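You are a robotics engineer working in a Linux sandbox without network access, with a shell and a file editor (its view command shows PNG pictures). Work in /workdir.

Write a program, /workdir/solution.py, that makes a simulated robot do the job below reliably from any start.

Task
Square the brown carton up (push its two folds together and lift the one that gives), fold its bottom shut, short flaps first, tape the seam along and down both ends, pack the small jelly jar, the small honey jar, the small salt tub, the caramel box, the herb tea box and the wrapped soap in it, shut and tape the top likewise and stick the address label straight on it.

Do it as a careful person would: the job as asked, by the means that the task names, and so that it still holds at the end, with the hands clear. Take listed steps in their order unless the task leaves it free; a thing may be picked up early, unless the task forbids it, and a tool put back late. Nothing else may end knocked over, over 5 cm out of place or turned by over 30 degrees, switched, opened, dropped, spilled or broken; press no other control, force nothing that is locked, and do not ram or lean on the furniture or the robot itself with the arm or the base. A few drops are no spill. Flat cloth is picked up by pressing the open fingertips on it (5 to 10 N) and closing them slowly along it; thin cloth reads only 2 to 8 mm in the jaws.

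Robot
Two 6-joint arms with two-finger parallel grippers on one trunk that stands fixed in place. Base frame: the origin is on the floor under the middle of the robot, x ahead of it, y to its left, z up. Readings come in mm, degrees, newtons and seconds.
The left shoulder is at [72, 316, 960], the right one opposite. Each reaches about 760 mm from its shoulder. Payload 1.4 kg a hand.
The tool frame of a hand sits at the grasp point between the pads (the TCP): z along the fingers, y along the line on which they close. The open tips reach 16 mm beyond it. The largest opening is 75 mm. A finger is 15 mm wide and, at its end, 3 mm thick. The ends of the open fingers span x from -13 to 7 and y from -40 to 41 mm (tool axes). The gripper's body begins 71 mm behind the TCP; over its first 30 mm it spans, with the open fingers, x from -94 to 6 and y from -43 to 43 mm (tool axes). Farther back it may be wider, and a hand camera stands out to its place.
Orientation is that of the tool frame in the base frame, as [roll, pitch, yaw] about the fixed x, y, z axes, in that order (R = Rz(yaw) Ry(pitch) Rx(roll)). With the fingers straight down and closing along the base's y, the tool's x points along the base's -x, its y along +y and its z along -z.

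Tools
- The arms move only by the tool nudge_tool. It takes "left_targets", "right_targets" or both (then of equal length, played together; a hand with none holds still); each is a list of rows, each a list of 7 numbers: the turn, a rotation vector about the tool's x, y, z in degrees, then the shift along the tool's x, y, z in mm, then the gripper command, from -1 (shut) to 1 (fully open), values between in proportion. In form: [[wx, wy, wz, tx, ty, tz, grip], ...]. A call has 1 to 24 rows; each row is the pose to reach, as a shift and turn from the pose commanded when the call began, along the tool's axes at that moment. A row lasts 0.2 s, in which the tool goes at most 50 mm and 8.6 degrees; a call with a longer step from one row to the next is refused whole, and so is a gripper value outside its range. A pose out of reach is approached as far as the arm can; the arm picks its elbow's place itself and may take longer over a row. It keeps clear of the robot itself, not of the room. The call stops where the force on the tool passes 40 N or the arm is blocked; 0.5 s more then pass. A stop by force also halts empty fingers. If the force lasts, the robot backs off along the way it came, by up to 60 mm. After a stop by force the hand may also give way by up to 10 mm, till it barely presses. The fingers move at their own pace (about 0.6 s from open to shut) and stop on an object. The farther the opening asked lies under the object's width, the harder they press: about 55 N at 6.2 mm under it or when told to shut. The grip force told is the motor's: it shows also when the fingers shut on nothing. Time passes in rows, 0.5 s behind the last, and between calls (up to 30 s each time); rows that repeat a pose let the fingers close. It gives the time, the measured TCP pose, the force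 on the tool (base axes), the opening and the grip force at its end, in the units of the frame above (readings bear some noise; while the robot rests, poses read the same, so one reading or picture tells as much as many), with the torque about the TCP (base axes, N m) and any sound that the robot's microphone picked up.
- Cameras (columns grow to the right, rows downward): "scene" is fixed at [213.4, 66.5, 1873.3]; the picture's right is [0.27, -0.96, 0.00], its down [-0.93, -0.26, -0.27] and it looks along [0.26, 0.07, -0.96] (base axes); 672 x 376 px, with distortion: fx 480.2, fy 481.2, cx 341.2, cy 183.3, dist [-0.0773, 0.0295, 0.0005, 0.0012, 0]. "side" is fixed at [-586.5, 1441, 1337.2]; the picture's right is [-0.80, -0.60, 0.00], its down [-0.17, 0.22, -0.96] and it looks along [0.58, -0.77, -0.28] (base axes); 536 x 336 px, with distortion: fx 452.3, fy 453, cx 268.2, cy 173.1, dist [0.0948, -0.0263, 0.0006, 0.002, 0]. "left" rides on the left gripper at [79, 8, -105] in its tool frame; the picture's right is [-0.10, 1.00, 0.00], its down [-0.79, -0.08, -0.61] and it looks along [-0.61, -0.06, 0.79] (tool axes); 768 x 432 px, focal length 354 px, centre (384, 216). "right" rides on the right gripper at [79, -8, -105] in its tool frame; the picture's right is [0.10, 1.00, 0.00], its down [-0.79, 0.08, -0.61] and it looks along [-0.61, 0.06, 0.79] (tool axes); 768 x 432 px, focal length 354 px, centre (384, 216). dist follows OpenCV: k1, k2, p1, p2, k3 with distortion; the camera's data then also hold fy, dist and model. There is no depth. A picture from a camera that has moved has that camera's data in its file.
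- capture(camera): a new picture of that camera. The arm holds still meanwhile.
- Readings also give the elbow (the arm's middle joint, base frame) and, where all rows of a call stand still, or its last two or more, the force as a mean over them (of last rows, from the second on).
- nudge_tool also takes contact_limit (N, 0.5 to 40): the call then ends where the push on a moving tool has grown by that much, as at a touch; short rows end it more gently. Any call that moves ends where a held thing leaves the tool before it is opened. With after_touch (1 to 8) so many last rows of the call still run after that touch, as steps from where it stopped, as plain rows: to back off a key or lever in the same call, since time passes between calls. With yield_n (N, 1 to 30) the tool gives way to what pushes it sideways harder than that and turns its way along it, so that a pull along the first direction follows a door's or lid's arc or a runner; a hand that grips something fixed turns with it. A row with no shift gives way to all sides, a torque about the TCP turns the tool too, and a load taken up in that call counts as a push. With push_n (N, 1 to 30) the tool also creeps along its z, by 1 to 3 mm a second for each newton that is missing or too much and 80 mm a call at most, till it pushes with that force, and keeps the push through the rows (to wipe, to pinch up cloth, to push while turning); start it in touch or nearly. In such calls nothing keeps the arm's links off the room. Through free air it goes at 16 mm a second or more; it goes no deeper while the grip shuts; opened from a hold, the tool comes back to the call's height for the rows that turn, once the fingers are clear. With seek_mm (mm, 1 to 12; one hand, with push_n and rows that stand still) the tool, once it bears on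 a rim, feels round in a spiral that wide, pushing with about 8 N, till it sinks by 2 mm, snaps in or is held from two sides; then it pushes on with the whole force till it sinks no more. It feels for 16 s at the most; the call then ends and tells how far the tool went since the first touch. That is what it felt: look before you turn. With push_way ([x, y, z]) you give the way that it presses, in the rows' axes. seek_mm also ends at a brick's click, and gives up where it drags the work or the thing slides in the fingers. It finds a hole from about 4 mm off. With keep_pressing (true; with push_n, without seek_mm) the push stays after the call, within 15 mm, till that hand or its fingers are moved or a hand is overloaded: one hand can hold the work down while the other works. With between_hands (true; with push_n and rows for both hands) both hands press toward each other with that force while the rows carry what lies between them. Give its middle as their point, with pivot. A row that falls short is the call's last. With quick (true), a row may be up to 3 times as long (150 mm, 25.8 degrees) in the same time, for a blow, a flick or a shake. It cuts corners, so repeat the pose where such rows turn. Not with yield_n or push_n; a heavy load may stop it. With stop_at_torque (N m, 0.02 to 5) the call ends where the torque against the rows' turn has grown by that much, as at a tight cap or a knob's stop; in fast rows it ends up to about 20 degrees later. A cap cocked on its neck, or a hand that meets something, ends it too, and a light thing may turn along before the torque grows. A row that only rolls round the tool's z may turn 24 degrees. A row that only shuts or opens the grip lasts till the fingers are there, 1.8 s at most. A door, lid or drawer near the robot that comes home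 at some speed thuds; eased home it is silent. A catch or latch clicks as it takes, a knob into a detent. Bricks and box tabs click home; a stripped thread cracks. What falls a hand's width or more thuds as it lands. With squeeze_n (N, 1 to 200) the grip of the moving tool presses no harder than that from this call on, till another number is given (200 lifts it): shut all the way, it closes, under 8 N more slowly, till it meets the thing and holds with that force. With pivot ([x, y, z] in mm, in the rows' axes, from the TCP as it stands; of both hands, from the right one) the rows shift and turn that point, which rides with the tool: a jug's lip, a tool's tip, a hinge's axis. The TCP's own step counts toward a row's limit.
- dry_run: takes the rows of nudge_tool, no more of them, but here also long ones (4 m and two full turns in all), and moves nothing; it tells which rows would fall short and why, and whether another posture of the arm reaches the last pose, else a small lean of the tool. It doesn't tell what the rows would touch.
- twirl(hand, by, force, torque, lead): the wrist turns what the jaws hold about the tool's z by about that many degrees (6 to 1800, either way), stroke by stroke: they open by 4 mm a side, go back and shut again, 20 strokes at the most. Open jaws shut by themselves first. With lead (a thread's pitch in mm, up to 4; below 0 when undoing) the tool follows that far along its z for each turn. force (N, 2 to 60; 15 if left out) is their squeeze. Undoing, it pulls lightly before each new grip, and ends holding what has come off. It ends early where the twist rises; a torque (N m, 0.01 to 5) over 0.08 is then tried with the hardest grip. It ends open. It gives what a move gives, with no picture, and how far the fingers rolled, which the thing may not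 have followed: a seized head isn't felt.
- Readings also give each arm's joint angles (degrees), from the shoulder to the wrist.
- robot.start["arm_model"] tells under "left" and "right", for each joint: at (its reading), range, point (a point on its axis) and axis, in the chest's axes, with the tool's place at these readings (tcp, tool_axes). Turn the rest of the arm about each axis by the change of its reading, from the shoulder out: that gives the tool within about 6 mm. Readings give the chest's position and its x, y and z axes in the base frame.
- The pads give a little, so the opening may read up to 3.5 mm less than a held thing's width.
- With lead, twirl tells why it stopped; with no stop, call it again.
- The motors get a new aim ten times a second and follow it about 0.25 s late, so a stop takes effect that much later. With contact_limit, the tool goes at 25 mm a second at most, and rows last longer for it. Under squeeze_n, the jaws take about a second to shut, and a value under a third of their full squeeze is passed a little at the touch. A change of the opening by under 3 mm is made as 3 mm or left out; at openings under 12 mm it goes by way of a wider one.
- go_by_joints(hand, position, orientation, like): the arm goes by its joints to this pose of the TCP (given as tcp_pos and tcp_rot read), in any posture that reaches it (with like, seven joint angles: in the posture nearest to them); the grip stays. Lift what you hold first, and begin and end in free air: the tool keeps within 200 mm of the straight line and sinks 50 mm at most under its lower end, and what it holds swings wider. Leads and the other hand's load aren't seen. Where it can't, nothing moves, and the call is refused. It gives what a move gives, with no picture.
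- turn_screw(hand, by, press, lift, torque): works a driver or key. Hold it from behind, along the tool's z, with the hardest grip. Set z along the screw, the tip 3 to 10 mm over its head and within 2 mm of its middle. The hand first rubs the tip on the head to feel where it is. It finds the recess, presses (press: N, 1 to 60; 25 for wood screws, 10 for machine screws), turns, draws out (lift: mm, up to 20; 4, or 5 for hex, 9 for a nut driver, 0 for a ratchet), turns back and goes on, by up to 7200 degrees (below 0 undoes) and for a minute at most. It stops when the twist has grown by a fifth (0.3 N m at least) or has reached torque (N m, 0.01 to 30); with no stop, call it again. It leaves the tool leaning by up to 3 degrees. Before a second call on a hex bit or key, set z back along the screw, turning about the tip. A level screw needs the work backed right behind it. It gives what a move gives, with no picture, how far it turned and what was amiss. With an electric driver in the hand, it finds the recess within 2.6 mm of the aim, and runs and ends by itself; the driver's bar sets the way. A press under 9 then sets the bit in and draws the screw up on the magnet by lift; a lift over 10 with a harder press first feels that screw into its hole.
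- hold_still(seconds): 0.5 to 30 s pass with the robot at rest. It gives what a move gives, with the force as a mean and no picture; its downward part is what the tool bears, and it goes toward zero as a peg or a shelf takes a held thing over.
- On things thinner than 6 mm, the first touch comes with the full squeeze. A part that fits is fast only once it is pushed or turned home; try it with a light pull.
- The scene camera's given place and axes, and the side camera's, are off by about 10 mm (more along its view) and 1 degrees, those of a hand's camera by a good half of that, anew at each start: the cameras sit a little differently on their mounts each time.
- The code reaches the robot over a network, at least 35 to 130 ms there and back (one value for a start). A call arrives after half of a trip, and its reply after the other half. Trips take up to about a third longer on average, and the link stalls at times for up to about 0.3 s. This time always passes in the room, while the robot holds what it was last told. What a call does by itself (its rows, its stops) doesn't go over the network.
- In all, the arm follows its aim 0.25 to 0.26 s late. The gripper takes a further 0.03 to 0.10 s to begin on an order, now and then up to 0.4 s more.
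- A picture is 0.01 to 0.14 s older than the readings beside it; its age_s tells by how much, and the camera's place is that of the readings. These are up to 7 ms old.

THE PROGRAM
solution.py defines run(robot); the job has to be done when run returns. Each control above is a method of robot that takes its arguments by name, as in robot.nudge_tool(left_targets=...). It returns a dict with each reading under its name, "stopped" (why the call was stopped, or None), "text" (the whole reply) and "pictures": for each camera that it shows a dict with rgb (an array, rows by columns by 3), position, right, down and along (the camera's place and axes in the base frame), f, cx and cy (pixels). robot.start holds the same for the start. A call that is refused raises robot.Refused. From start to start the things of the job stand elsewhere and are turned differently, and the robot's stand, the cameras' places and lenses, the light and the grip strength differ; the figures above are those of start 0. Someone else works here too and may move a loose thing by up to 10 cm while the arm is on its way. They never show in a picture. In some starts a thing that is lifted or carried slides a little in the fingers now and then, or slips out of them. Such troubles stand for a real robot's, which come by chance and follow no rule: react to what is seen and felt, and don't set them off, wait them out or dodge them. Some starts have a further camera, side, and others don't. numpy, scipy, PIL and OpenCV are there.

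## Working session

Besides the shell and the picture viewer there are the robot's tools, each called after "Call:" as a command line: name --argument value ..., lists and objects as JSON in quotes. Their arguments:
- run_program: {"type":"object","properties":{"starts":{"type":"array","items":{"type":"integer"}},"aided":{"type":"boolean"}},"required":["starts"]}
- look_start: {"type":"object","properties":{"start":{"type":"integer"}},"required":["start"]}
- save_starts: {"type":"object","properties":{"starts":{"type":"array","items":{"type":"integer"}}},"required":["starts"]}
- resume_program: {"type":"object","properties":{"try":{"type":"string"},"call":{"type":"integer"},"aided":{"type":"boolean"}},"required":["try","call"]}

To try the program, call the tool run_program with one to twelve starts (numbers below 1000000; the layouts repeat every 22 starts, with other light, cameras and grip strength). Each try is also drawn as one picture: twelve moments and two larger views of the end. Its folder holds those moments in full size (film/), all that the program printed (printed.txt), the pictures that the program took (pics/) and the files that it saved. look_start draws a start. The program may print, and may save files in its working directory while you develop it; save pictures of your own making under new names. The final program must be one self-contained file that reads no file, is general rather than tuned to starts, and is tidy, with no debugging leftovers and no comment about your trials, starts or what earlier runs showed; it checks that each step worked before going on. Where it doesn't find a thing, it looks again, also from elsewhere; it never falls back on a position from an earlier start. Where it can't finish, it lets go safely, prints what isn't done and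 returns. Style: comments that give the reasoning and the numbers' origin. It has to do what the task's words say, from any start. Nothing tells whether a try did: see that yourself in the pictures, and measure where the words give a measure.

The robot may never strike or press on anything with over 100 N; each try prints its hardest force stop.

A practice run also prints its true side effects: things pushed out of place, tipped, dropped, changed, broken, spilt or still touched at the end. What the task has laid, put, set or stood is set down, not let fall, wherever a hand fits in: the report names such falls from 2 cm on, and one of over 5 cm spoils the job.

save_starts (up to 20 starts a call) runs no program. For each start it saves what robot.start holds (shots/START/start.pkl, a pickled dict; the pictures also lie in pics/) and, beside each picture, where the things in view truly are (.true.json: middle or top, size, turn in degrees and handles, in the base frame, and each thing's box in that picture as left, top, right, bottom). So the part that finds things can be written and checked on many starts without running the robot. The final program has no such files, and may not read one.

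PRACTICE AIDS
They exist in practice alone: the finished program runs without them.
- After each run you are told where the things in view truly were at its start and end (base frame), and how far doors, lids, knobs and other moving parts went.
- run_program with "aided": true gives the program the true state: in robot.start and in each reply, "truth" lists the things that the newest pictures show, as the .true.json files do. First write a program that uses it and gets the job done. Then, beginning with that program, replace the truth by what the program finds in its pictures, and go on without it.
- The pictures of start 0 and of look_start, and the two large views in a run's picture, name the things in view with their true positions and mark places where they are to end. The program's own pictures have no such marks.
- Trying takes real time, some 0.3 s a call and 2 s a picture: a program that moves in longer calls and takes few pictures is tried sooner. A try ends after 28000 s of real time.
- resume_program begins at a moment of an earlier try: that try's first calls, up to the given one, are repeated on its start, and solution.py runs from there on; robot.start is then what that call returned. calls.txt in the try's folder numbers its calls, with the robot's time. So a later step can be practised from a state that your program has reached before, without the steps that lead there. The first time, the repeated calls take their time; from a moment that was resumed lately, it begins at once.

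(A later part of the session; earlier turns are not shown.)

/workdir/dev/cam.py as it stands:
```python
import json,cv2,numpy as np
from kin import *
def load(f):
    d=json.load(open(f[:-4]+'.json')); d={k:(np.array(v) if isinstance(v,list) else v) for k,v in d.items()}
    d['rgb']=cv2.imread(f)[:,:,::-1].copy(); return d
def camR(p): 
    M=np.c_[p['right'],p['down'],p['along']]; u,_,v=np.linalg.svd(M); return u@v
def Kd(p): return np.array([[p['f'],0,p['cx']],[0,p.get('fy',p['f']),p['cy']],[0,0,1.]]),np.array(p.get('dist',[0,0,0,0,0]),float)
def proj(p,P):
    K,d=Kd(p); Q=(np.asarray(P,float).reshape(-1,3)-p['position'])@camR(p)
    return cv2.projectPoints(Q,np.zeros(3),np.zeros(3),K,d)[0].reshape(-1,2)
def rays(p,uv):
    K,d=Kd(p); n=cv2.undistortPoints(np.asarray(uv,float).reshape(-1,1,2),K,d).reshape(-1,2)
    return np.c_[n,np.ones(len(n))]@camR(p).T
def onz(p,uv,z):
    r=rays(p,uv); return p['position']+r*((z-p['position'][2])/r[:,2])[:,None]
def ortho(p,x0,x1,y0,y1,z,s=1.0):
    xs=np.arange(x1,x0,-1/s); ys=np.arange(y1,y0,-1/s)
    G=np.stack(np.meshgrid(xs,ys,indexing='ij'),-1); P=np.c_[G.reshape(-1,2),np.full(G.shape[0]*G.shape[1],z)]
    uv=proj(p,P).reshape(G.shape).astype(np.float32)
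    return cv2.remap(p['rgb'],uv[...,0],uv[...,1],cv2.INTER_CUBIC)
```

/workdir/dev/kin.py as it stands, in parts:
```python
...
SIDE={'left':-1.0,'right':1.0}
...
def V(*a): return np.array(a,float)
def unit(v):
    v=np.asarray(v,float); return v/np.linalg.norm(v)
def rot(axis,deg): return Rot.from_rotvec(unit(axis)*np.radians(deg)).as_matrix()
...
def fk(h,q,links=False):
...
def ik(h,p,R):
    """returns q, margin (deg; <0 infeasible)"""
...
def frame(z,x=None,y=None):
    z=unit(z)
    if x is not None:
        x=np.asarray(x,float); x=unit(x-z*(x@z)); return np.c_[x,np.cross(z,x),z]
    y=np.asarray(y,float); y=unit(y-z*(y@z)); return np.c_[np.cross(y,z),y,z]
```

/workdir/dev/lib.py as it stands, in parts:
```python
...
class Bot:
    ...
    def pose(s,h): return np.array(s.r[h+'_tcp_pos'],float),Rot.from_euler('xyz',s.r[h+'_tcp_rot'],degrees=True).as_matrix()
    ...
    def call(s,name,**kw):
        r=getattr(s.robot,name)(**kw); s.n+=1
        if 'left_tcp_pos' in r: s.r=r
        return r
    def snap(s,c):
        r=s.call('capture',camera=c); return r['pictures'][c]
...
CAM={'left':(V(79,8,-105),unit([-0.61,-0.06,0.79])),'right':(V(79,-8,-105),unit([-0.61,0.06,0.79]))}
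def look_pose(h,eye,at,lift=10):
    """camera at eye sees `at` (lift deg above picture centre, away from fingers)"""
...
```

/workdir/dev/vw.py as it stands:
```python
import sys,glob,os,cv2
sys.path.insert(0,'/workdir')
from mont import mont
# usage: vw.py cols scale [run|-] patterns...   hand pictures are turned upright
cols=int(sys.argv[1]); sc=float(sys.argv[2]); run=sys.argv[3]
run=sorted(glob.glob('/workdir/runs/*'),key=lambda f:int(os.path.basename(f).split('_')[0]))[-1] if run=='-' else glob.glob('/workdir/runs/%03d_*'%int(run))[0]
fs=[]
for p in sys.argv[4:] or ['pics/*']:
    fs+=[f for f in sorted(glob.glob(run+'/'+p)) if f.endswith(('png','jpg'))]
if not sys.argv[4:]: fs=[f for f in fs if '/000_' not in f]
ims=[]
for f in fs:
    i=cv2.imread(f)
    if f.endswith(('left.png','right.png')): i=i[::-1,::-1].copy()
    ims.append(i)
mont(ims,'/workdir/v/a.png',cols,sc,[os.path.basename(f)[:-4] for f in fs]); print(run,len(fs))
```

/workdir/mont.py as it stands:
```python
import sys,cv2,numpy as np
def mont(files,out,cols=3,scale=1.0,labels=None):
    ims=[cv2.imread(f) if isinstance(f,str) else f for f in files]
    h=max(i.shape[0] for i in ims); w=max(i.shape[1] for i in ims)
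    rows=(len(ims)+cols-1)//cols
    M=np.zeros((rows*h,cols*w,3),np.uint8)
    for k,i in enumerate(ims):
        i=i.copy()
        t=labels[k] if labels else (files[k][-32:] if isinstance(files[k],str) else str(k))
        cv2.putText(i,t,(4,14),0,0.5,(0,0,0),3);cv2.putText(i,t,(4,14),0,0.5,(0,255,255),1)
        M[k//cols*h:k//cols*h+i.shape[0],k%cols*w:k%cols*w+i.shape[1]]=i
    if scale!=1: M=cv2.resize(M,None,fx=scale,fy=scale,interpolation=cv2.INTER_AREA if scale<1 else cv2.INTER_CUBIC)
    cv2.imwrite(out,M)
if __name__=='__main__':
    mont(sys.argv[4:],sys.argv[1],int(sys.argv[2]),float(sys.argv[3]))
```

Call:
resume_program --try "runs/006_start0" --call 16 --aided true

```text
start 0: the program ran to its end; ended at 36 s after 17 calls; force stops 0; side effects: parcel gun is still touched; picture: runs/008_start0/film.png
truly, at the start (base frame, mm): brown carton middle [485.0, 175.0, 722.0], turned -90.0 degrees; small jelly jar middle [340.0, 425.0, 751.0], turned -107.0 degrees; brown carton inside top [440.0, 175.0, 798.0], turned -90.0 degrees; small honey jar middle [504.0, 555.0, 751.0], turned -140.0 degrees; small salt tub middle [410.0, 564.0, 750.0], turned 30.0 degrees; caramel box middle [331.0, -255.0, 750.0], turned 83.0 degrees; herb tea box middle [400.0, -237.0, 752.0], turned -87.0 degrees; wrapped soap middle [400.0, -404.0, 737.0], turned -46.0 degrees; address label middle [555.0, 435.0, 795.0], turned -90.0 degrees; brown carton back bottom flap middle [396.0, 25.0, 731.0], turned to 0.0 degrees (shut 90.0, open 0.0); brown carton back wall middle [485.0, 25.0, 731.0], turned to 178.0 degrees (shut 90.0, open 0.0); brown carton front bottom flap middle [396.0, 175.0, 722.0], turned to 0.0 degrees (shut 90.0, open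 0.0); brown carton left bottom flap middle [400.0, 210.0, 728.0], turned to 0.0 degrees (shut 90.0, open 0.0); brown carton back top flap middle [574.0, 25.0, 731.0], turned to 0.0 degrees (shut 90.0, open 0.0); brown carton left wall middle [485.0, 210.0, 728.0], turned to 2.0 degrees (shut 90.0, open 0.0); brown carton front top flap middle [574.0, 175.0, 722.0], turned to 0.0 degrees (shut 90.0, open 0.0)
truly, at the end (base frame, mm): brown carton middle [485.0, 175.0, 722.0], turned -90.0 degrees; small jelly jar middle [340.0, 425.0, 751.0], turned -107.0 degrees; brown carton inside top [440.0, 175.0, 798.0], turned -90.0 degrees; small honey jar middle [504.0, 555.0, 751.0], turned -140.0 degrees; small salt tub middle [410.0, 564.0, 750.0], turned 30.0 degrees; caramel box middle [331.0, -255.0, 750.0], turned 83.0 degrees; herb tea box middle [400.0, -237.0, 752.0], turned -87.0 degrees; wrapped soap middle [400.0, -404.0, 737.0], turned -46.0 degrees; address label middle [555.0, 435.0, 795.0], turned -90.0 degrees; red tape gun middle [420.0, 161.0, 1009.0], turned -2.0 degrees; label feeder middle [581.0, 435.0, 757.0], turned -90.0 degrees; brown carton left wall middle [485.0, 210.0, 728.0], turned to 2.0 degrees (shut 90.0, open 0.0); brown carton left bottom flap middle [400.0, 210.0, 728.0], turned to 0.0 degrees (shut 90.0, open 0.0); brown carton left top flap middle [570.0, 210.0, 728.0], turned to 0.0 degrees (shut 90.0, open 0.0); brown carton front bottom flap middle [396.0, 175.0, 722.0], turned to 0.0 degrees (shut 90.0, open 0.0); brown carton front top flap middle [574.0, 175.0, 722.0], turned to 0.0 degrees (shut 90.0, open 0.0)
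truly, parts that move: brown carton back bottom flap turns from 90 (shut) to 0 (open) degrees: 0 at the start, 0 to 0 on the way, 0 at the end; brown carton back wall turns from 90 (shut) to 0 (open) degrees: 178 at the start, 178 to 178 on the way, 178 at the end; brown carton front bottom flap turns from 90 (shut) to 0 (open) degrees: 0 at the start, 0 to 0 on the way, 0 at the end; brown carton left bottom flap turns from 90 (shut) to 0 (open) degrees: 0 at the start, 0 to 0 on the way, 0 at the end; brown carton back top flap turns from 90 (shut) to 0 (open) degrees: 0 at the start, 0 to 0 on the way, 0 at the end; brown carton left wall turns from 90 (shut) to 0 (open) degrees: 2 at the start, 2 to 2 on the way, 2 at the end; brown carton front top flap turns from 90 (shut) to 0 (open) degrees: 0 at the start, 0 to 0 on the way, 0 at the end; brown carton left top flap turns from 90 (shut) to 0 (open) degrees: 0 at the start, 0 to 0 on the way, 0 at the end
#1 move t=22 l p[402.3 275.1 992.2] r[-179.3   72.3  106.2] F[-3.7 -4.2 -1.3] gap 75.0 gf 0.1  
#2 jmove t=24 l p[450.9 348.7 886.9] r[179.2  36.8  97.3] F[-1.1 -1.6  0.4] gap 0.0 gf 41.7  
LIMIT right -11.282307170363794 [ 47.2  41.6  86.8  -8.7  71.6 129.3]
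LIMIT right -11.282307170363794 [ 47.2  41.6  86.8  -8.7  71.6 129.3]
LIMIT right -11.282307170363794 [ 47.2  41.6  86.8  -8.7  71.6 129.3]
#5 settled t=27 r p[419.5 163.  986.4] r[127.1 -36.8 136.5] F[-6.8 -6.2 -3.7] gap 21.8 gf 54.8  
LIMIT right -11.282307170363794 [ 47.2  52.3  90.6 -23.2  71.6 129.3]
#7 move t=28 r p[420.3 169.4 965.6] r[129.2 -36.5 135.1] F[-3.6 -3.6 -4.7] gap 21.8 gf 54.9  
   red tape gun ([463.0, 158.0, 936.0], -1.0, 85);
LIMIT right -0.19376332397135343 [ 42.4  39.2  98.1 -13.4  65.6 118.2]
#8 move t=29 r p[427.4 176.8 932.8] r[128.  -36.4 135.9] F[-1.2 -1.6 -1.5] gap 21.8 gf 55.1  
   red tape gun ([471.0, 165.0, 904.0], -1.0, 86);
LIMIT right -0.13722061255816698 [ 42.4  44.   96.4 -17.5  65.7 118.1]
#10 move t=30 r p[432.5 180.6 911.2] r[126.1 -36.2 137. ] F[ 0.2 -0.8 -1.4] gap 21.8 gf 55.2  
   red tape gun ([476.0, 170.0, 884.0], 1.0, 87);
LIMIT right -1.9812044499093986 [ 45.9  39.3 104.5 -23.1  68.7 120. ]
#11 move t=31 r p[399.1 181.6 907.6] r[124.  -34.8 139.3] F[ 4.2  3.7 -3.3] gap 21.8 gf 54.9  
   c inside ([440.0, 175.0, 798.0], -90.0, None);   red tape gun ([445.0, 171.0, 882.0], 2.0, 87);
LIMIT right -1.8176610021482418 [ 49.   36.7 111.6 -29.3  71.2 119.8]
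#13 move t=32 r p[389.3 182.3 907.1] r[124.3 -34.4 139.2] F[ 3.2  2.  -5.1] gap 21.8 gf 54.8  
   c inside ([440.0, 175.0, 798.0], -90.0, None);   red tape gun ([435.0, 172.0, 882.0], 2.0, 86);
#15 move t=36 r p[ 376.9  170.3 1038.1] r[129.9 -34.5 136. ] F[-0.3 -0.8 -7.3] gap 21.8 gf 55.2  
   c inside ([440.0, 175.0, 798.0], -90.0, None);   red tape gun ([420.0, 161.0, 1009.0], -2.0, 83);
```

```bash
cd /workdir; python3 dev/vw.py 3 0.85 - 'pics/*left.png' 'pics/*scene.png'
```

```text
/workdir/runs/008_start0 6
```

View /workdir/v/a.png

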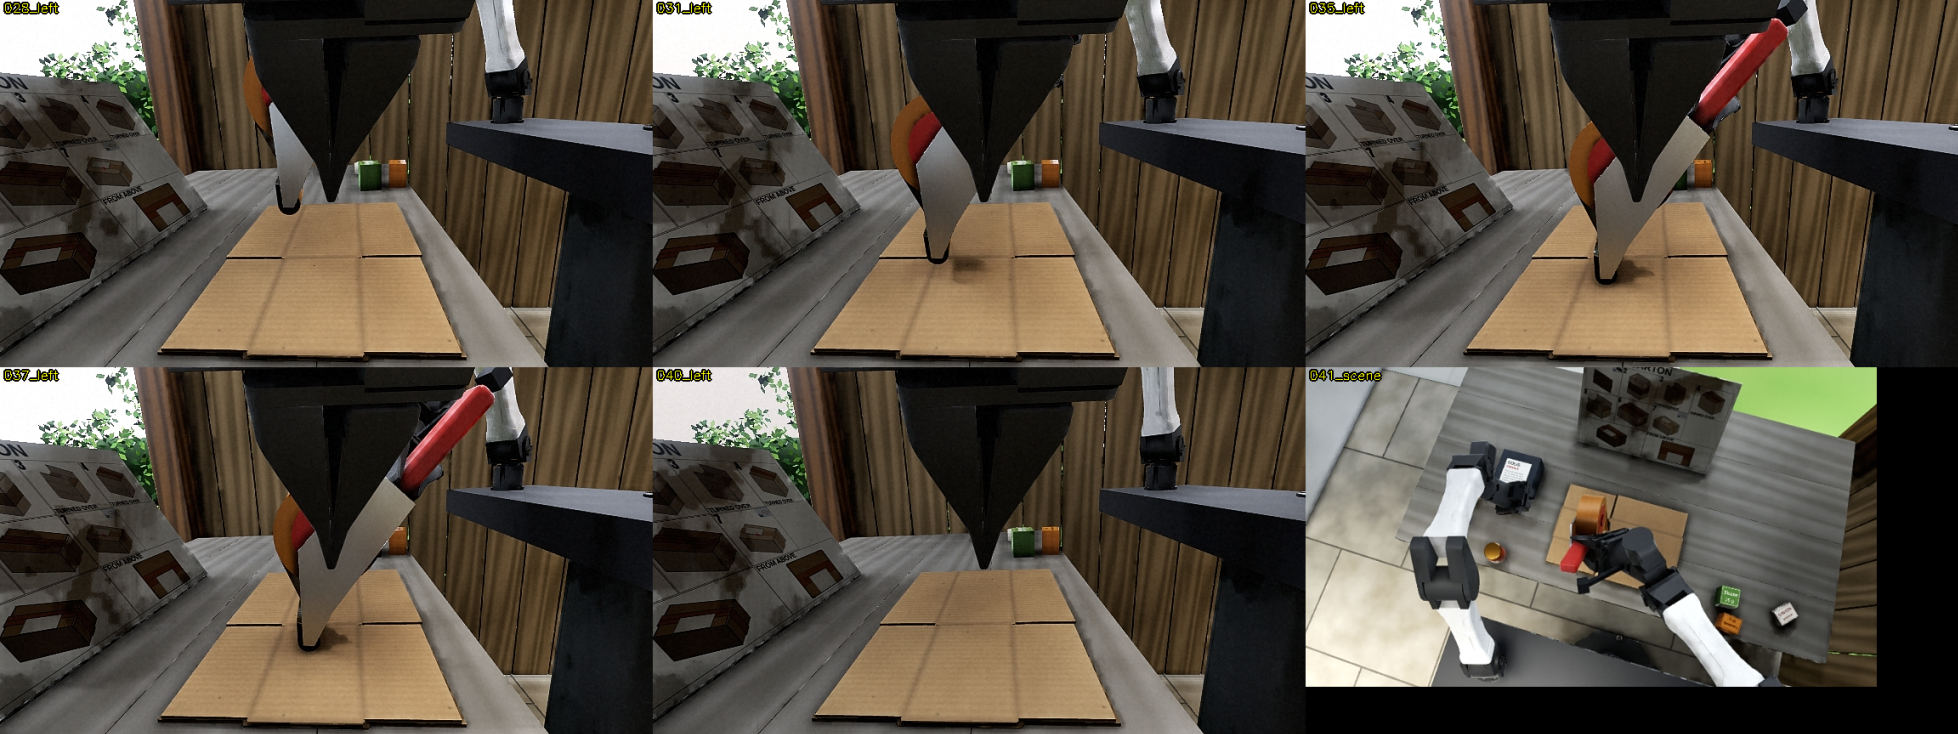

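```bash
cd /workdir; cat > solution.py <<'E'
import sys,pickle; sys.path.insert(0,'/workdir/dev')
from lib import *
def run(robot):
    b=Bot(robot); b.verbose=False; rng=np.random.default_rng(1); log=[]
    T={t['name']:t for t in robot.start['truth']}
    c=np.array(T['brown carton inside']['top']); yaw=T['brown carton inside']['yaw']; C=c+rot(Z,yaw+90)@V(45,-75,0); C[2]=730
    cmd={h:b.pose(h) for h in SIDE}
    def go(h,p,R):
        q0=ik(h,*cmd[h])[0]; q1=ik(h,p,R)[0]
        for k in range(1,80):
            P=[fk(h,q0+(q1-q0)*i/k) for i in range(k+1)]
            if all(np.linalg.norm(a[0]-b[0])<45 and np.degrees(Rot.from_matrix(a[1].T@b[1]).magnitude())<8 for a,b in zip(P,P[1:])): break
        P=P[1:]
        for i in range(0,k,24):
            p0,R0=cmd[h]
            r=b.call('nudge_tool',**{h+'_targets':[[*map(float,np.degrees(Rot.from_matrix(R0.T@R).as_rotvec())),*map(float,R0.T@(p-p0)),-1.0] for p,R in P[i:i+24]]})
            cmd[h]=P[i:i+24][-1]
            if r['stopped']: print(r['stopped'])
        log.append(dict(h=h,cmd=cmd[h],q0=q0,q1=q1,r={k:v for k,v in r.items() if k not in('pictures','truth')}))
    for h in SIDE: go(h,V(300,-SIDE[h]*420,1000),frame(-Z,y=Y))
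    for h in SIDE:
        n=0
        while n<22:
            eye=C+V(rng.uniform(-280,30),-SIDE[h]*rng.uniform(-40,300),rng.uniform(200,420))
            p,R=look_pose(h,eye,C,rng.uniform(5,18)); R=rot(C-eye,rng.uniform(-40,40))@R; p=eye-R@CAM[h][0]
            if ik(h,p,R)[1]<12 or p[2]<860 or p[0]<250: continue
            go(h,p,R); log[-1]['pic']=b.snap(h); n+=1
            if n%4==0:
                for j in range(3):
                    go(h,cmd[h][0]+rng.normal(size=3)*4,cmd[h][1])
        go(h,V(300,-SIDE[h]*420,1000),frame(-Z,y=Y))
    pickle.dump((robot.start,log),open('log.pkl','wb'))
E
```

```text
(no output)
```

Call:
run_program --starts '[0,17]' --aided true

```text
start 0: the program ran to its end; ended at 124 s after 122 calls; force stops 0; side effects: none; picture: runs/009_start0/film.png
truly, at the start (base frame, mm): brown carton middle [485.0, 175.0, 722.0], turned -90.0 degrees; small jelly jar middle [340.0, 425.0, 751.0], turned -107.0 degrees; brown carton inside top [440.0, 175.0, 798.0], turned -90.0 degrees; small honey jar middle [504.0, 555.0, 751.0], turned -140.0 degrees; small salt tub middle [410.0, 564.0, 750.0], turned 30.0 degrees; caramel box middle [331.0, -255.0, 750.0], turned 83.0 degrees; herb tea box middle [400.0, -237.0, 752.0], turned -87.0 degrees; wrapped soap middle [400.0, -404.0, 737.0], turned -46.0 degrees; address label middle [555.0, 435.0, 795.0], turned -90.0 degrees; brown carton back bottom flap middle [396.0, 25.0, 731.0], turned to 0.0 degrees (shut 90.0, open 0.0); brown carton back wall middle [485.0, 25.0, 731.0], turned to 178.0 degrees (shut 90.0, open 0.0); brown carton front bottom flap middle [396.0, 175.0, 722.0], turned to 0.0 degrees (shut 90.0, open 0.0); brown carton left bottom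 flap middle [400.0, 210.0, 728.0], turned to 0.0 degrees (shut 90.0, open 0.0); brown carton back top flap middle [574.0, 25.0, 731.0], turned to 0.0 degrees (shut 90.0, open 0.0); brown carton left wall middle [485.0, 210.0, 728.0], turned to 2.0 degrees (shut 90.0, open 0.0); brown carton front top flap middle [574.0, 175.0, 722.0], turned to 0.0 degrees (shut 90.0, open 0.0)
truly, at the end (base frame, mm): brown carton middle [485.0, 175.0, 722.0], turned -90.0 degrees; small jelly jar middle [340.0, 425.0, 751.0], turned -107.0 degrees; brown carton inside top [440.0, 175.0, 798.0], turned -90.0 degrees; small honey jar middle [504.0, 555.0, 751.0], turned -140.0 degrees; small salt tub middle [410.0, 564.0, 750.0], turned 30.0 degrees; caramel box middle [331.0, -255.0, 750.0], turned 83.0 degrees; herb tea box middle [400.0, -237.0, 752.0], turned -87.0 degrees; wrapped soap middle [400.0, -404.0, 737.0], turned -46.0 degrees; address label middle [555.0, 435.0, 795.0], turned -90.0 degrees; brown carton left bottom flap middle [400.0, 210.0, 728.0], turned to 0.0 degrees (shut 90.0, open 0.0); label feeder middle [581.0, 435.0, 757.0], turned -90.0 degrees; brown carton front bottom flap middle [396.0, 175.0, 722.0], turned to 0.0 degrees (shut 90.0, open 0.0); brown carton left wall middle [485.0, 210.0, 728.0], turned to 2.0 degrees (shut 90.0, open 0.0); brown carton left top flap middle [570.0, 210.0, 728.0], turned to 0.0 degrees (shut 90.0, open 0.0)
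truly, parts that move: brown carton back bottom flap turns from 90 (shut) to 0 (open) degrees: 0 at the start, 0 to 0 on the way, 0 at the end; brown carton back wall turns from 90 (shut) to 0 (open) degrees: 178 at the start, 178 to 178 on the way, 178 at the end; brown carton front bottom flap turns from 90 (shut) to 0 (open) degrees: 0 at the start, 0 to 0 on the way, 0 at the end; brown carton left bottom flap turns from 90 (shut) to 0 (open) degrees: 0 at the start, 0 to 0 on the way, 0 at the end; brown carton back top flap turns from 90 (shut) to 0 (open) degrees: 0 at the start, 0 to 0 on the way, 0 at the end; brown carton left wall turns from 90 (shut) to 0 (open) degrees: 2 at the start, 2 to 2 on the way, 2 at the end; brown carton front top flap turns from 90 (shut) to 0 (open) degrees: 0 at the start, 0 to 0 on the way, 0 at the end; brown carton left top flap turns from 90 (shut) to 0 (open) degrees: 0 at the start, 0 to 0 on the way, 0 at the end

start 17: the program ran to its end; ended at 119 s after 122 calls; force stops 0; side effects: none; picture: runs/009_start17/film.png
truly, at the start (base frame, mm): brown carton middle [485.0, 75.0, 722.0], turned -90.0 degrees; small jelly jar middle [433.0, 266.0, 751.0], turned -35.0 degrees; brown carton inside top [440.0, 75.0, 798.0], turned -90.0 degrees; small honey jar middle [507.0, 452.0, 751.0], turned -70.0 degrees; small salt tub middle [341.0, 399.0, 750.0], turned 109.0 degrees; caramel box middle [333.0, -496.0, 750.0], turned 93.0 degrees; herb tea box middle [327.0, -334.0, 752.0], turned -88.0 degrees; wrapped soap middle [347.0, -421.0, 737.0], turned 63.0 degrees; address label middle [555.0, 335.0, 795.0], turned -90.0 degrees; brown carton back bottom flap middle [396.0, -75.0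, 731.0], turned to 0.0 degrees (shut 90.0, open 0.0); brown carton left bottom flap middle [400.0, 110.0, 728.0], turned to 0.0 degrees (shut 90.0, open 0.0); brown carton front bottom flap middle [396.0, 75.0, 722.0], turned to 0.0 degrees (shut 90.0, open 0.0); brown carton back wall middle [485.0, -75.0, 731.0], turned to 178.0 degrees (shut 90.0, open 0.0); brown carton left wall middle [485.0, 110.0, 728.0], turned to 2.0 degrees (shut 90.0, open 0.0); label feeder middle [581.0, 335.0, 757.0], turned -90.0 degrees; brown carton back top flap middle [574.0, -75.0, 731.0], turned to 0.0 degrees (shut 90.0, open 0.0)
truly, at the end (base frame, mm): brown carton middle [485.0, 75.0, 722.0], turned -90.0 degrees; small jelly jar middle [433.0, 266.0, 751.0], turned -35.0 degrees; brown carton inside top [440.0, 75.0, 798.0], turned -90.0 degrees; small honey jar middle [507.0, 452.0, 751.0], turned -70.0 degrees; small salt tub middle [341.0, 399.0, 750.0], turned 109.0 degrees; caramel box middle [333.0, -496.0, 750.0], turned 93.0 degrees; herb tea box middle [327.0, -334.0, 752.0], turned -88.0 degrees; wrapped soap middle [347.0, -421.0, 737.0], turned 63.0 degrees; address label middle [555.0, 335.0, 795.0], turned -90.0 degrees; label feeder middle [581.0, 335.0, 757.0], turned -90.0 degrees; red tape gun middle [599.0, -341.0, 749.0], turned 45.0 degrees; brown carton left bottom flap middle [400.0, 110.0, 728.0], turned to 0.0 degrees (shut 90.0, open 0.0); brown carton right bottom flap middle [400.0, -110.0, 724.0], turned to -0.0 degrees (shut 90.0, open 0.0); brown carton left wall middle [485.0, 110.0, 728.0], turned to 2.0 degrees (shut 90.0, open 0.0); brown carton front bottom flap middle [396.0, 75.0, 722.0], turned to 0.0 degrees (shut 90.0, open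 0.0)
truly, parts that move: brown carton back bottom flap turns from 90 (shut) to 0 (open) degrees: 0 at the start, 0 to 0 on the way, 0 at the end; brown carton left bottom flap turns from 90 (shut) to 0 (open) degrees: 0 at the start, 0 to 0 on the way, 0 at the end; brown carton front bottom flap turns from 90 (shut) to 0 (open) degrees: 0 at the start, 0 to 0 on the way, 0 at the end; brown carton back wall turns from 90 (shut) to 0 (open) degrees: 178 at the start, 178 to 178 on the way, 178 at the end; brown carton left wall turns from 90 (shut) to 0 (open) degrees: 2 at the start, 2 to 2 on the way, 2 at the end; brown carton back top flap turns from 90 (shut) to 0 (open) degrees: 0 at the start, 0 to 0 on the way, 0 at the end; brown carton left top flap turns from 90 (shut) to 0 (open) degrees: 0 at the start, 0 to 0 on the way, 0 at the end; brown carton front top flap turns from 90 (shut) to 0 (open) degrees: 0 at the start, 0 to 0 on the way, 0 at the end
```

```bash
cd /workdir; ls runs; cd dev; cat > id1.py <<'E'
from kin import *
import pickle,sys
def jac(h,q):
    p,R=fk(h,q); J=[]
    for i in range(6):
        d=np.zeros(6); d[i]=1e-3; p1,R1=fk(h,q+d)
        J.append(np.r_[(p1-p)/1000,Rot.from_matrix(R1@R.T).as_rotvec()]/np.radians(1e-3))
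    return np.array(J).T
if __name__=='__main__':
  np.set_printoptions(precision=2)
  st,log=pickle.load(open(sys.argv[1],'rb'))
  for L in log[2:20]:
    h=L['h'];r=L['r']; q=np.delete(r[h+'_joint angles'],2); p=np.array(r[h+'_tcp_pos']);R=Rot.from_euler('xyz',r[h+'_tcp_rot'],degrees=True).as_matrix()
    qi=ik(h,p,R)[0]; tau=jac(h,qi).T@np.r_[r[h+'_wrist_force'],r[h+'_torque']]
    print(h[0],'dq',np.round(L['q1']-L['q0']),'e',L['q1']-qi,'tau',tau,'ikerr %.2f'%abs(qi-q).max())
E
python3 id1.py ../runs/009_start0/log.pkl
```

```text
003_start0
004_start0
005_start0
006_start0
007_start0
008_start0
009_start0
009_start17
l dq [ 18.  11.   7. -24. -33. -34.] e [ 0.    0.94  0.14 -0.14 -0.47 -0.84] tau [-0.3  -0.51 -0.59 -0.15  0.07  0.02] ikerr 0.10
l dq [  3.   7. -16.  17.   5.  28.] e [ 0.16  0.31 -0.44  0.26  0.34  0.2 ] tau [0.63 0.61 2.25 1.65 0.01 0.09] ikerr 0.09
l dq [ 24.  14. -14.  -3.  18.  66.] e [ 0.03  1.27 -1.48  0.29  0.43  0.17] tau [ 0.46  0.87  2.35  1.85  0.06 -0.28] ikerr 0.08
l dq [   7.  -19.   38.  -34.   20. -110.] e [ 0.21 -0.97  0.66 -0.61  0.46 -0.68] tau [ 0.07 -0.36 -1.63 -1.13 -0.08 -0.13] ikerr 0.06
l dq [-1. -1.  2. -2. -0. -1.] e [-0.41 -0.75  0.12 -0.16  0.14 -0.48] tau [ 0.63  0.02 -0.95 -0.71 -0.26 -0.09] ikerr 0.06
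l dq [-1. -1.  1. -0. -0. -1.] e [-0.3  -0.83  0.38 -0.22 -0.13 -0.48] tau [ 0.57 -0.3  -1.85 -1.29 -0.15 -0.22] ikerr 0.10
l dq [ 0.  1. -0. -1.  0.  0.] e [-0.23  0.38  0.19 -0.4  -0.15 -0.43] tau [ 0.05 -0.09  0.2   0.23 -0.01  0.06] ikerr 0.07
l dq [ -7.  -1. -29.  35.  -4.  -8.] e [-0.36 -0.15 -0.62  0.32 -0.52 -0.57] tau [-0.26  0.94  1.4   0.71 -0.08  0.19] ikerr 0.06
l dq [-19.   0.  23. -18. -36.  72.] e [-0.4   0.3   0.78 -0.66 -0.58  0.37] tau [ 0.21 -0.45 -0.54 -0.17 -0.11 -0.01] ikerr 0.02
l dq [ 21.  -7.   9. -18.  25.  16.] e [ 0.55 -0.55  0.07 -0.22  0.67  0.62] tau [-0.39 -0.67 -1.62 -0.93  0.11 -0.07] ikerr 0.03
l dq [ -3.  10. -27.  27.  -1. -66.] e [-0.58  0.57 -0.67  0.65 -0.29 -0.74] tau [ 0.02  1.13  2.56  1.73 -0.07  0.33] ikerr 0.10
l dq [-1.  0. -1.  1. -0. -1.] e [-0.5   0.88 -1.06  0.67 -0.35 -0.64] tau [ 0.31 -0.06  0.78  0.81 -0.12  0.17] ikerr 0.11
l dq [ 1. -0. -1.  1.  0.  1.] e [ 0.19  0.39 -0.99  0.69 -0.19  0.09] tau [ 0.07  0.34  0.04 -0.23 -0.01 -0.07] ikerr 0.07
l dq [ 0.  0. -0.  0.  0.  0.] e [ 0.24  0.46 -1.2   0.8  -0.16  0.25] tau [-0.24  0.66  1.59  1.12  0.08  0.12] ikerr 0.05
l dq [-6. 12. -2. -3. -7.  5.] e [-0.63  0.48 -0.37 -0.27 -0.73  0.22] tau [-0.19 -0.14  0.41  0.53  0.16 -0.  ] ikerr 0.08
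l dq [ 15.  -2. -14.  14.  19.  13.] e [ 0.09 -0.8  -1.34  0.9   0.53  0.55] tau [-0.41  1.33  1.15  0.27 -0.05 -0.01] ikerr 0.12
l dq [-13.  -6.  19. -11. -18.  48.] e [-0.49 -0.78  0.25 -0.1  -0.43  0.41] tau [-0.32 -0.46 -1.54 -1.1   0.14 -0.08] ikerr 0.10
l dq [ 25.  -6.  12. -13.  34. -15.] e [ 0.32 -1.18  0.67 -0.53  0.64 -0.34] tau [ 0.19  0.01 -1.28 -1.13 -0.13  0.01] ikerr 0.05
```

```bash
cd /workdir/dev; cat > id2.py <<'E'
from id1 import *
from scipy.optimize import least_squares
np.set_printoptions(precision=2)
for f in ['009_start0','009_start17']:
  st,log=pickle.load(open(f'../runs/{f}/log.pkl','rb'))
  for hh in SIDE:
    D=[]
    for L in log:
      h=L['h'];r=L['r']
      if h!=hh: continue
      p=np.array(r[h+'_tcp_pos']);R=Rot.from_euler('xyz',r[h+'_tcp_rot'],degrees=True).as_matrix()
      qi=ik(h,p,R)[0]; D.append((jac(h,qi),np.radians(L['q1']-qi),np.array(r[h+'_wrist_force']),np.array(r[h+'_torque']),L['q1']-L['q0']))
    E=np.degrees([d[1] for d in D]); DQ=np.array([d[4] for d in D])
    print(f,hh,'fric',np.array([np.mean((E[:,i]*np.sign(DQ[:,i]))[abs(DQ[:,i])>3]) for i in range(6)]),'sd',np.array([np.std((E[:,i]*np.sign(DQ[:,i]))[abs(DQ[:,i])>3]) for i in range(6)]),'mean',E.mean(0))
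    for name,fn in [('full',lambda J,t:np.linalg.solve(J.T,t)[:3]),('pinv',lambda J,t:np.linalg.pinv(J[:3].T)@t)]:
      s=least_squares(lambda x:np.concatenate([fn(J,-x[:6]*e+x[6:])-F for J,e,F,T,_ in D]),np.r_[80,80,80,10,10,10,np.zeros(6)])
      print('  ',name,s.x,'rms',np.std(s.fun),'of',np.std([d[2] for d in D]))
    print('   T rms',np.std([d[3] for d in D]))
E
python3 id2.py
```

```text
009_start0 left fric [0.28 0.71 0.7  0.42 0.43 0.42] sd [0.2  0.34 0.47 0.32 0.15 0.23] mean [-0.02  0.05 -0.27  0.06  0.08 -0.01]
   full [12.12 49.45 23.77 11.51 69.23 -2.63  0.19 -0.09 -0.13 -0.16  0.33 -0.26] rms 1.5509315729558357 of 2.8833021385469073
   pinv [ 12.53  33.96 154.83  30.75   1.33 187.47   0.15   0.78  -1.08   1.14  -0.04  -1.6 ] rms 1.794053951849777 of 2.8833021385469073
   T rms 0.052117272527419115
009_start0 right fric [0.27 0.7  0.41 0.65 0.52 0.39] sd [0.25 0.61 0.96 0.39 0.21 0.24] mean [-0.09 -0.11 -0.22  0.18 -0.11 -0.12]
   full [ 28.99  55.46 -12.13  30.06   5.32   3.45   0.37  -0.13   0.1    0.    -0.39  -0.25] rms 2.2864944250273274 of 2.967041051758432
   pinv [  8.56  16.84 100.89  12.12 -39.11 174.59  -0.17   1.99  -3.06   3.04  -0.8   -1.61] rms 2.278446513802194 of 2.967041051758432
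   T rms 0.055320607732171734
009_start17 left fric [0.27 0.7  0.66 0.48 0.42 0.47] sd [0.13 0.26 0.34 0.3  0.16 0.17] mean [-0.12  0.04 -0.09  0.05 -0.11 -0.07]
   full [ 30.39  27.42  37.03  -3.6  -25.1   16.53  -0.07   0.07   0.02   0.01  -0.05   0.06] rms 1.682372415348919 of 2.595672320016417
   pinv [ 15.05  28.96 156.06  54.33 -22.81 119.89  -0.17   1.11  -1.48   1.67  -0.41  -0.25] rms 1.653655515599551 of 2.595672320016417
   T rms 0.051521237075816476
009_start17 right fric [0.18 0.59 0.68 0.37 0.34 0.45] sd [0.15 0.29 0.51 0.28 0.14 0.19] mean [-0.04  0.16 -0.23  0.1   0.07 -0.05]
   full [23.36 57.23 17.56  1.68 20.76  7.58 -3.81  0.65  0.63  0.56  0.87  3.74] rms 1.7373141284076807 of 2.820819978095061
   pinv [ 36.78  26.65 169.94  57.82 -16.11 -43.39  -0.73   1.03  -1.31   1.31  -0.23   5.37] rms 1.6992546810276508 of 2.820819978095061
   T rms 0.053144939009592065
```

```bash
cd /workdir/dev; cat > id3.py <<'E'
from id1 import *
import matplotlib
E
python3 -c "import matplotlib" ; cat > id3.py <<'E'
from id1 import *
np.set_printoptions(precision=1)
st,log=pickle.load(open(f'../runs/009_start0/log.pkl','rb'))
for L in log:
  h=L['h'];r=L['r']
  if h!='right': continue
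  p=np.array(r[h+'_tcp_pos']);R=Rot.from_euler('xyz',r[h+'_tcp_rot'],degrees=True).as_matrix()
  qi=ik(h,p,R)[0]; print(''.join('+' if d>2 else '-' if d<-2 else '.' for d in L['q1']-L['q0']),L['q1']-qi,L['cmd'][0]-p,'q3 %.0f'%qi[2])
E
python3 id3.py
```

```text
--++.- [-0.3 -0.9  0.3  0.6 -0.6 -0.4] [-3.9  2.   3. ] q3 91
++--++ [ 0.3 -1.3  3.5 -2.   0.4  0.4] [-2.7 -1.7 -4.9] q3 43
--+--- [-0.6 -0.4  0.2 -0.2 -0.6 -0.8] [ 1.5 -1.6  0.7] q3 102
-+-+-+ [-0.2  0.5 -0.6  0.5 -0.3  0.4] [ 0.8  0.  -0.1] q3 84
-+-.+- [-0.3  0.7 -0.8 -0.   0.4 -0.6] [ 4.9 -0.7 -0.3] q3 75
...... [-0.4  0.4 -0.1 -0.   0.3 -0.5] [ 2.8 -2.8 -2.4] q3 76
...... [-0.4 -0.2 -0.1  0.6  0.2 -0.5] [ 0.4 -4.3  1.6] q3 76
...... [-0.2  0.4 -1.1  0.9  0.2 -0.3] [ 1.8 -1.2  2.4] q3 76
+-+-.+ [ 0.5 -0.6  0.4 -0.4  0.6  0.4] [-1.6  0.8  1.7] q3 107
++-++- [ 0.3  1.4 -1.8  1.1  0.8 -0.3] [ 1.7  1.9 -1.7] q3 62
+-+-++ [ 0.2 -1.   0.4 -0.5  0.7  0.2] [0.8 1.2 5.5] q3 106
-.-+-+ [-0.  -0.1 -1.   0.6 -0.1  0.6] [1.3 2.5 5.3] q3 94
...... [-0.1 -0.7 -0.6  0.6 -0.3  0.1] [0.8 1.1 7.5] q3 94
...... [ 0.  -0.9  0.5  0.4 -0.3  0.4] [-3.2 -1.5  3.1] q3 95
...... [ 0.  -0.4  0.4 -0.2 -0.2  0.3] [-1.3 -0.   0.7] q3 95
++-+++ [ 0.2  0.9 -1.3  0.8  0.5  0.5] [ 1.3  1.6 -0.8] q3 74
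--+--- [-0.8 -1.1  0.7  0.  -1.  -1. ] [-0.7 -3.7  2.8] q3 132
++-++- [ 0.3  1.  -0.9  0.7  0.6 -0.1] [-0.6  0.9 -2.8] q3 65
--+--+ [-0.2 -1.   0.8 -0.7 -0.4  0.3] [-0.5 -0.7  3.5] q3 85
...... [-0.1 -1.   0.2  0.1 -0.4 -0.2] [-1.  -1.   5.9] q3 85
...... [-0.1 -0.5 -0.3  0.1 -0.4 -0.4] [0.  0.4 5.2] q3 85
...... [-0.1 -1.1  0.7  0.1 -0.4 -0.4] [-2.8 -2.3  4. ] q3 86
+++-+- [ 0.5  0.6  0.8 -0.9  0.4 -0.1] [-2.6  1.1 -8. ] q3 91
++-+++ [ 0.4  1.1 -0.9  0.5  0.6  0.6] [-0.6  2.4 -4.6] q3 79
--+--- [-0.5 -0.8  0.4 -0.5 -0.6 -0.6] [ 2.2 -0.9  4.4] q3 87
--++-- [-0.4 -0.1 -0.9  0.9 -0.7 -0.6] [ 0.8 -1.   4.9] q3 94
..-... [-0.3  1.3 -1.7  0.9 -0.6 -0.3] [3.3 1.6 0.3] q3 92
...... [-0.4  0.8 -1.2  0.7 -0.6 -0.4] [2.6 0.3 0.9] q3 92
..-... [ 0.   0.8 -1.   0.6 -0.5  0.1] [0.7 2.1 0. ] q3 89
--+--- [ 0.  -0.8  0.4 -0.3 -0.6 -0.4] [-0.7  1.   4.2] q3 104
++-+++ [-0.1  0.2 -0.2  0.5  0.5  0.3] [ 0.9 -2.1 -0.3] q3 62
--+--+ [-0.3 -1.1  0.4 -0.3 -0.5  0.2] [ 0.8 -0.8  6.6] q3 71
---+-- [-0.2 -1.2 -0.3  0.6 -0.5 -0.6] [-1.8 -2.1 10.1] q3 64
...... [ 0.1 -0.4 -0.7  0.7 -0.3 -0.2] [-1.7  0.3  5.7] q3 63
...... [-0.1 -0.4 -0.5  0.5 -0.5 -0.3] [-1.5 -0.2  5.1] q3 62
..+... [ 0.2 -0.7 -0.2  0.3 -0.3  0.2] [-2.3  1.   6.3] q3 64
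++-.+. [-0.1  1.7 -2.2  0.3  0.5 -0.6] [ 6.4  3.6 -2.5] q3 64
.-+-+- [-0.5  0.   0.3 -0.9  0.2 -0.6] [ 4.3 -1.6 -0.8] q3 108
-.-+-- [ 0.3  0.5 -0.8  0.6 -0.2  0.4] [1.8 1.6 1.4] q3 92Traceback (most recent call last):
  File "<string>", line 1, in <module>
    import matplotlib
ModuleNotFoundError: No module named 'matplotlib'
```

```bash
cd /workdir/dev; cat > pnp1.py <<'E'
from cam import *
import pickle,sys
from scipy.optimize import least_squares
from scipy.ndimage import map_coordinates,gaussian_filter
sys.path.insert(0,'/workdir')
from mont import mont
# flat carton: (a along tube axis, b toward left), origin at middle
def outline():
    S=[((-127,-180,733),(-127,30,733)),((127,30,733),(127,-180,733)),((120,-183.5,733),(55,-183.5,733)),((45,-185,733),(-45,-185,733)),((-55,-183.5,733),(-120,-183.5,733)),
       ((-45,185,728),(45,185,728)),((123,175,728),(123,42,733)),((-123,42,733),(-123,175,728)),((-120,182,728),(-55,182,728)),((55,182,728),(120,182,728)),
       ((-122,33,733),(-55,33,733)),((55,33,733),(122,33,733))]
    P=[];T=[]
    for a,b in S:
        a=V(*a);b=V(*b);n=int(np.linalg.norm(b-a)/6)
        for t in np.linspace(0,1,n): P.append(a+(b-a)*t);T.append(unit(b-a))
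    return np.array(P),np.array(T)
def pj(p,c,R,P):
    Q=(P-c)@R; return np.c_[Q[:,0]/Q[:,2]*p['f']+p['cx'],Q[:,1]/Q[:,2]*p['f']+p['cy']]
def fit(p,P,T):
    im=p['rgb'].astype(float); f=gaussian_filter(im[...,0]-im[...,2],0.7)
    c0=p['position'];R0=camR(p); x=np.zeros(6)
    pose=lambda x:(c0+x[:3],Rot.from_rotvec(np.radians(x[3:])).as_matrix()@R0)
    for W in (35,20,10,5,3,3):
        uv=pj(p,*pose(x),P); t=pj(p,*pose(x),P+T)-uv; t/=np.linalg.norm(t,axis=1)[:,None]; n=np.c_[t[:,1],-t[:,0]]
        s=np.arange(-W,W+.1,.5); G=uv[:,None]+n[:,None]*s[None,:,None]
        pr=map_coordinates(f,[G[...,1],G[...,0]],order=1,mode='nearest'); g=-(pr[:,2:]-pr[:,:-2])*SG
        k=g.argmax(1).clip(1,g.shape[1]-2); i=np.arange(len(k)); a,b,c=g[i,k-1],g[i,k],g[i,k+1]
        d=s[k+1]+.5*np.clip(.5*(a-c)/(a-2*b+c-1e-9),-1,1); e=uv+n*d[:,None]
        fing=(abs(e[:,0]-384)<20+(e[:,1]-165)*0.9)&(e[:,1]>155)|(e[:,1]>380)
        ok=(b>8)&(e>4).all(1)&(e[:,0]<763)&(e[:,1]<427)&~fing
        r=least_squares(lambda x:np.r_[((pj(p,*pose(x),P)-e)*n).sum(1)[ok],x[:3]/30,x[3:]/6],x,loss='soft_l1' if W>10 else 'cauchy',f_scale=max(.5,W/8)); x=r.x
    cov=np.linalg.inv(r.jac.T@r.jac)
    return pose(x),x,np.median(abs(r.fun)),ok.sum(),e[ok],pj(p,*pose(x),P),(P[ok],e[ok],n[ok])
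SG=-1
if __name__=='__main__':
  for run in sys.argv[1:]:
    st,log=pickle.load(open(f'../runs/{run}/log.pkl','rb'))
    T={t['name']:t for t in st['truth']}; c=np.array(T['brown carton inside']['top']); Rz=rot(Z,T['brown carton inside']['yaw']+90); C=c+Rz@V(45,-75,0); C[2]=0
    P,Tn=outline(); P=P@Rz.T+C; Tn=Tn@Rz.T; ims=[]
    for L in log:
        if 'pic' not in L: continue
        po,x,med,n,e,uv,obs=fit(L['pic'],P,Tn); L['true']=po; L['obs']=obs; L['med']=med
        im=L['pic']['rgb'][:,:,::-1].copy()
        for u in uv: cv2.circle(im,tuple(np.round(u).astype(int)),1,(0,255,0),-1)
        for u in e: cv2.circle(im,tuple(np.round(u).astype(int)),1,(0,0,255),-1)
        ims.append(im[::-1,::-1]); del L['pic']['rgb']
        if len(ims)%4==0: print(L['h'],x,'%.2f'%med,n)
    pickle.dump(log,open(f'../runs/{run}/fit.pkl','wb'))
    mont(ims[::11],'/workdir/v/a.png',2)
E
python3 pnp1.py 009_start17 009_start0
```

```text
left [ 0.   3.2 -2.1  1.1  0.6  0.9] 0.10 18
left [ 0.   8.3 -0.7  1.1 -0.  -0.1] 0.05 22
left [ 116.1    2.8 -198.2  -29.8    0.9    0.8] 0.13 9
left [   1.7   -0.3 -231.7  -46.    -9.2   11.1] 0.18 18
left [ 0.   4.9 -2.   1.5  0.1  0.3] 0.08 18
right [-0.   3.9  3.7  3.  -2.   2.5] 0.05 14
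right [ 3.1  1.5  6.8  2.7 -4.9 -0.6] 0.07 17
right [-3.   0.  -1.1 -0.3 11.6  0.6] 0.05 1
right [  5.2  71.7 -84.7  -5.1  -2.3   1. ] 0.35 14
right [  -1.6   10.3 -196.    18.   -22.    -0.2] 0.22 25
right [-0.   3.3  3.4  1.9 -2.8  2.3] 0.08 15
left [-0.   1.6 -0.7  0.3  0.6  1.5] 0.09 22
left [-0.   0.3 -0.1  0.1  0.5  1.1] 0.11 21
left [-0.   2.  -0.3  0.4  0.1  1.1] 0.06 19
left [   2.2    2.7 -244.   -46.3   -1.5   21.9] 0.13 11
left [ 0.   0.2 -0.1  0.1  0.4  0.9] 0.06 21
right [ 1.3  1.8  2.   1.  -0.3 -0.4] 0.07 20
right [ 0.   0.5  0.3  0.2  0.5 -0.8] 0.04 10
right [ -45.3  132.3 -169.1   23.3  -11.4  -24.5] 0.16 36
right [-0.   3.   0.3  0.5  0.1 -2. ] 0.09 13
right [ 0.   3.   1.2  0.7  0.4 -1.2] 0.06 19
right [ 167.1 -384.1 -252.5   43.7    9.7   21.3] 0.19 139
```

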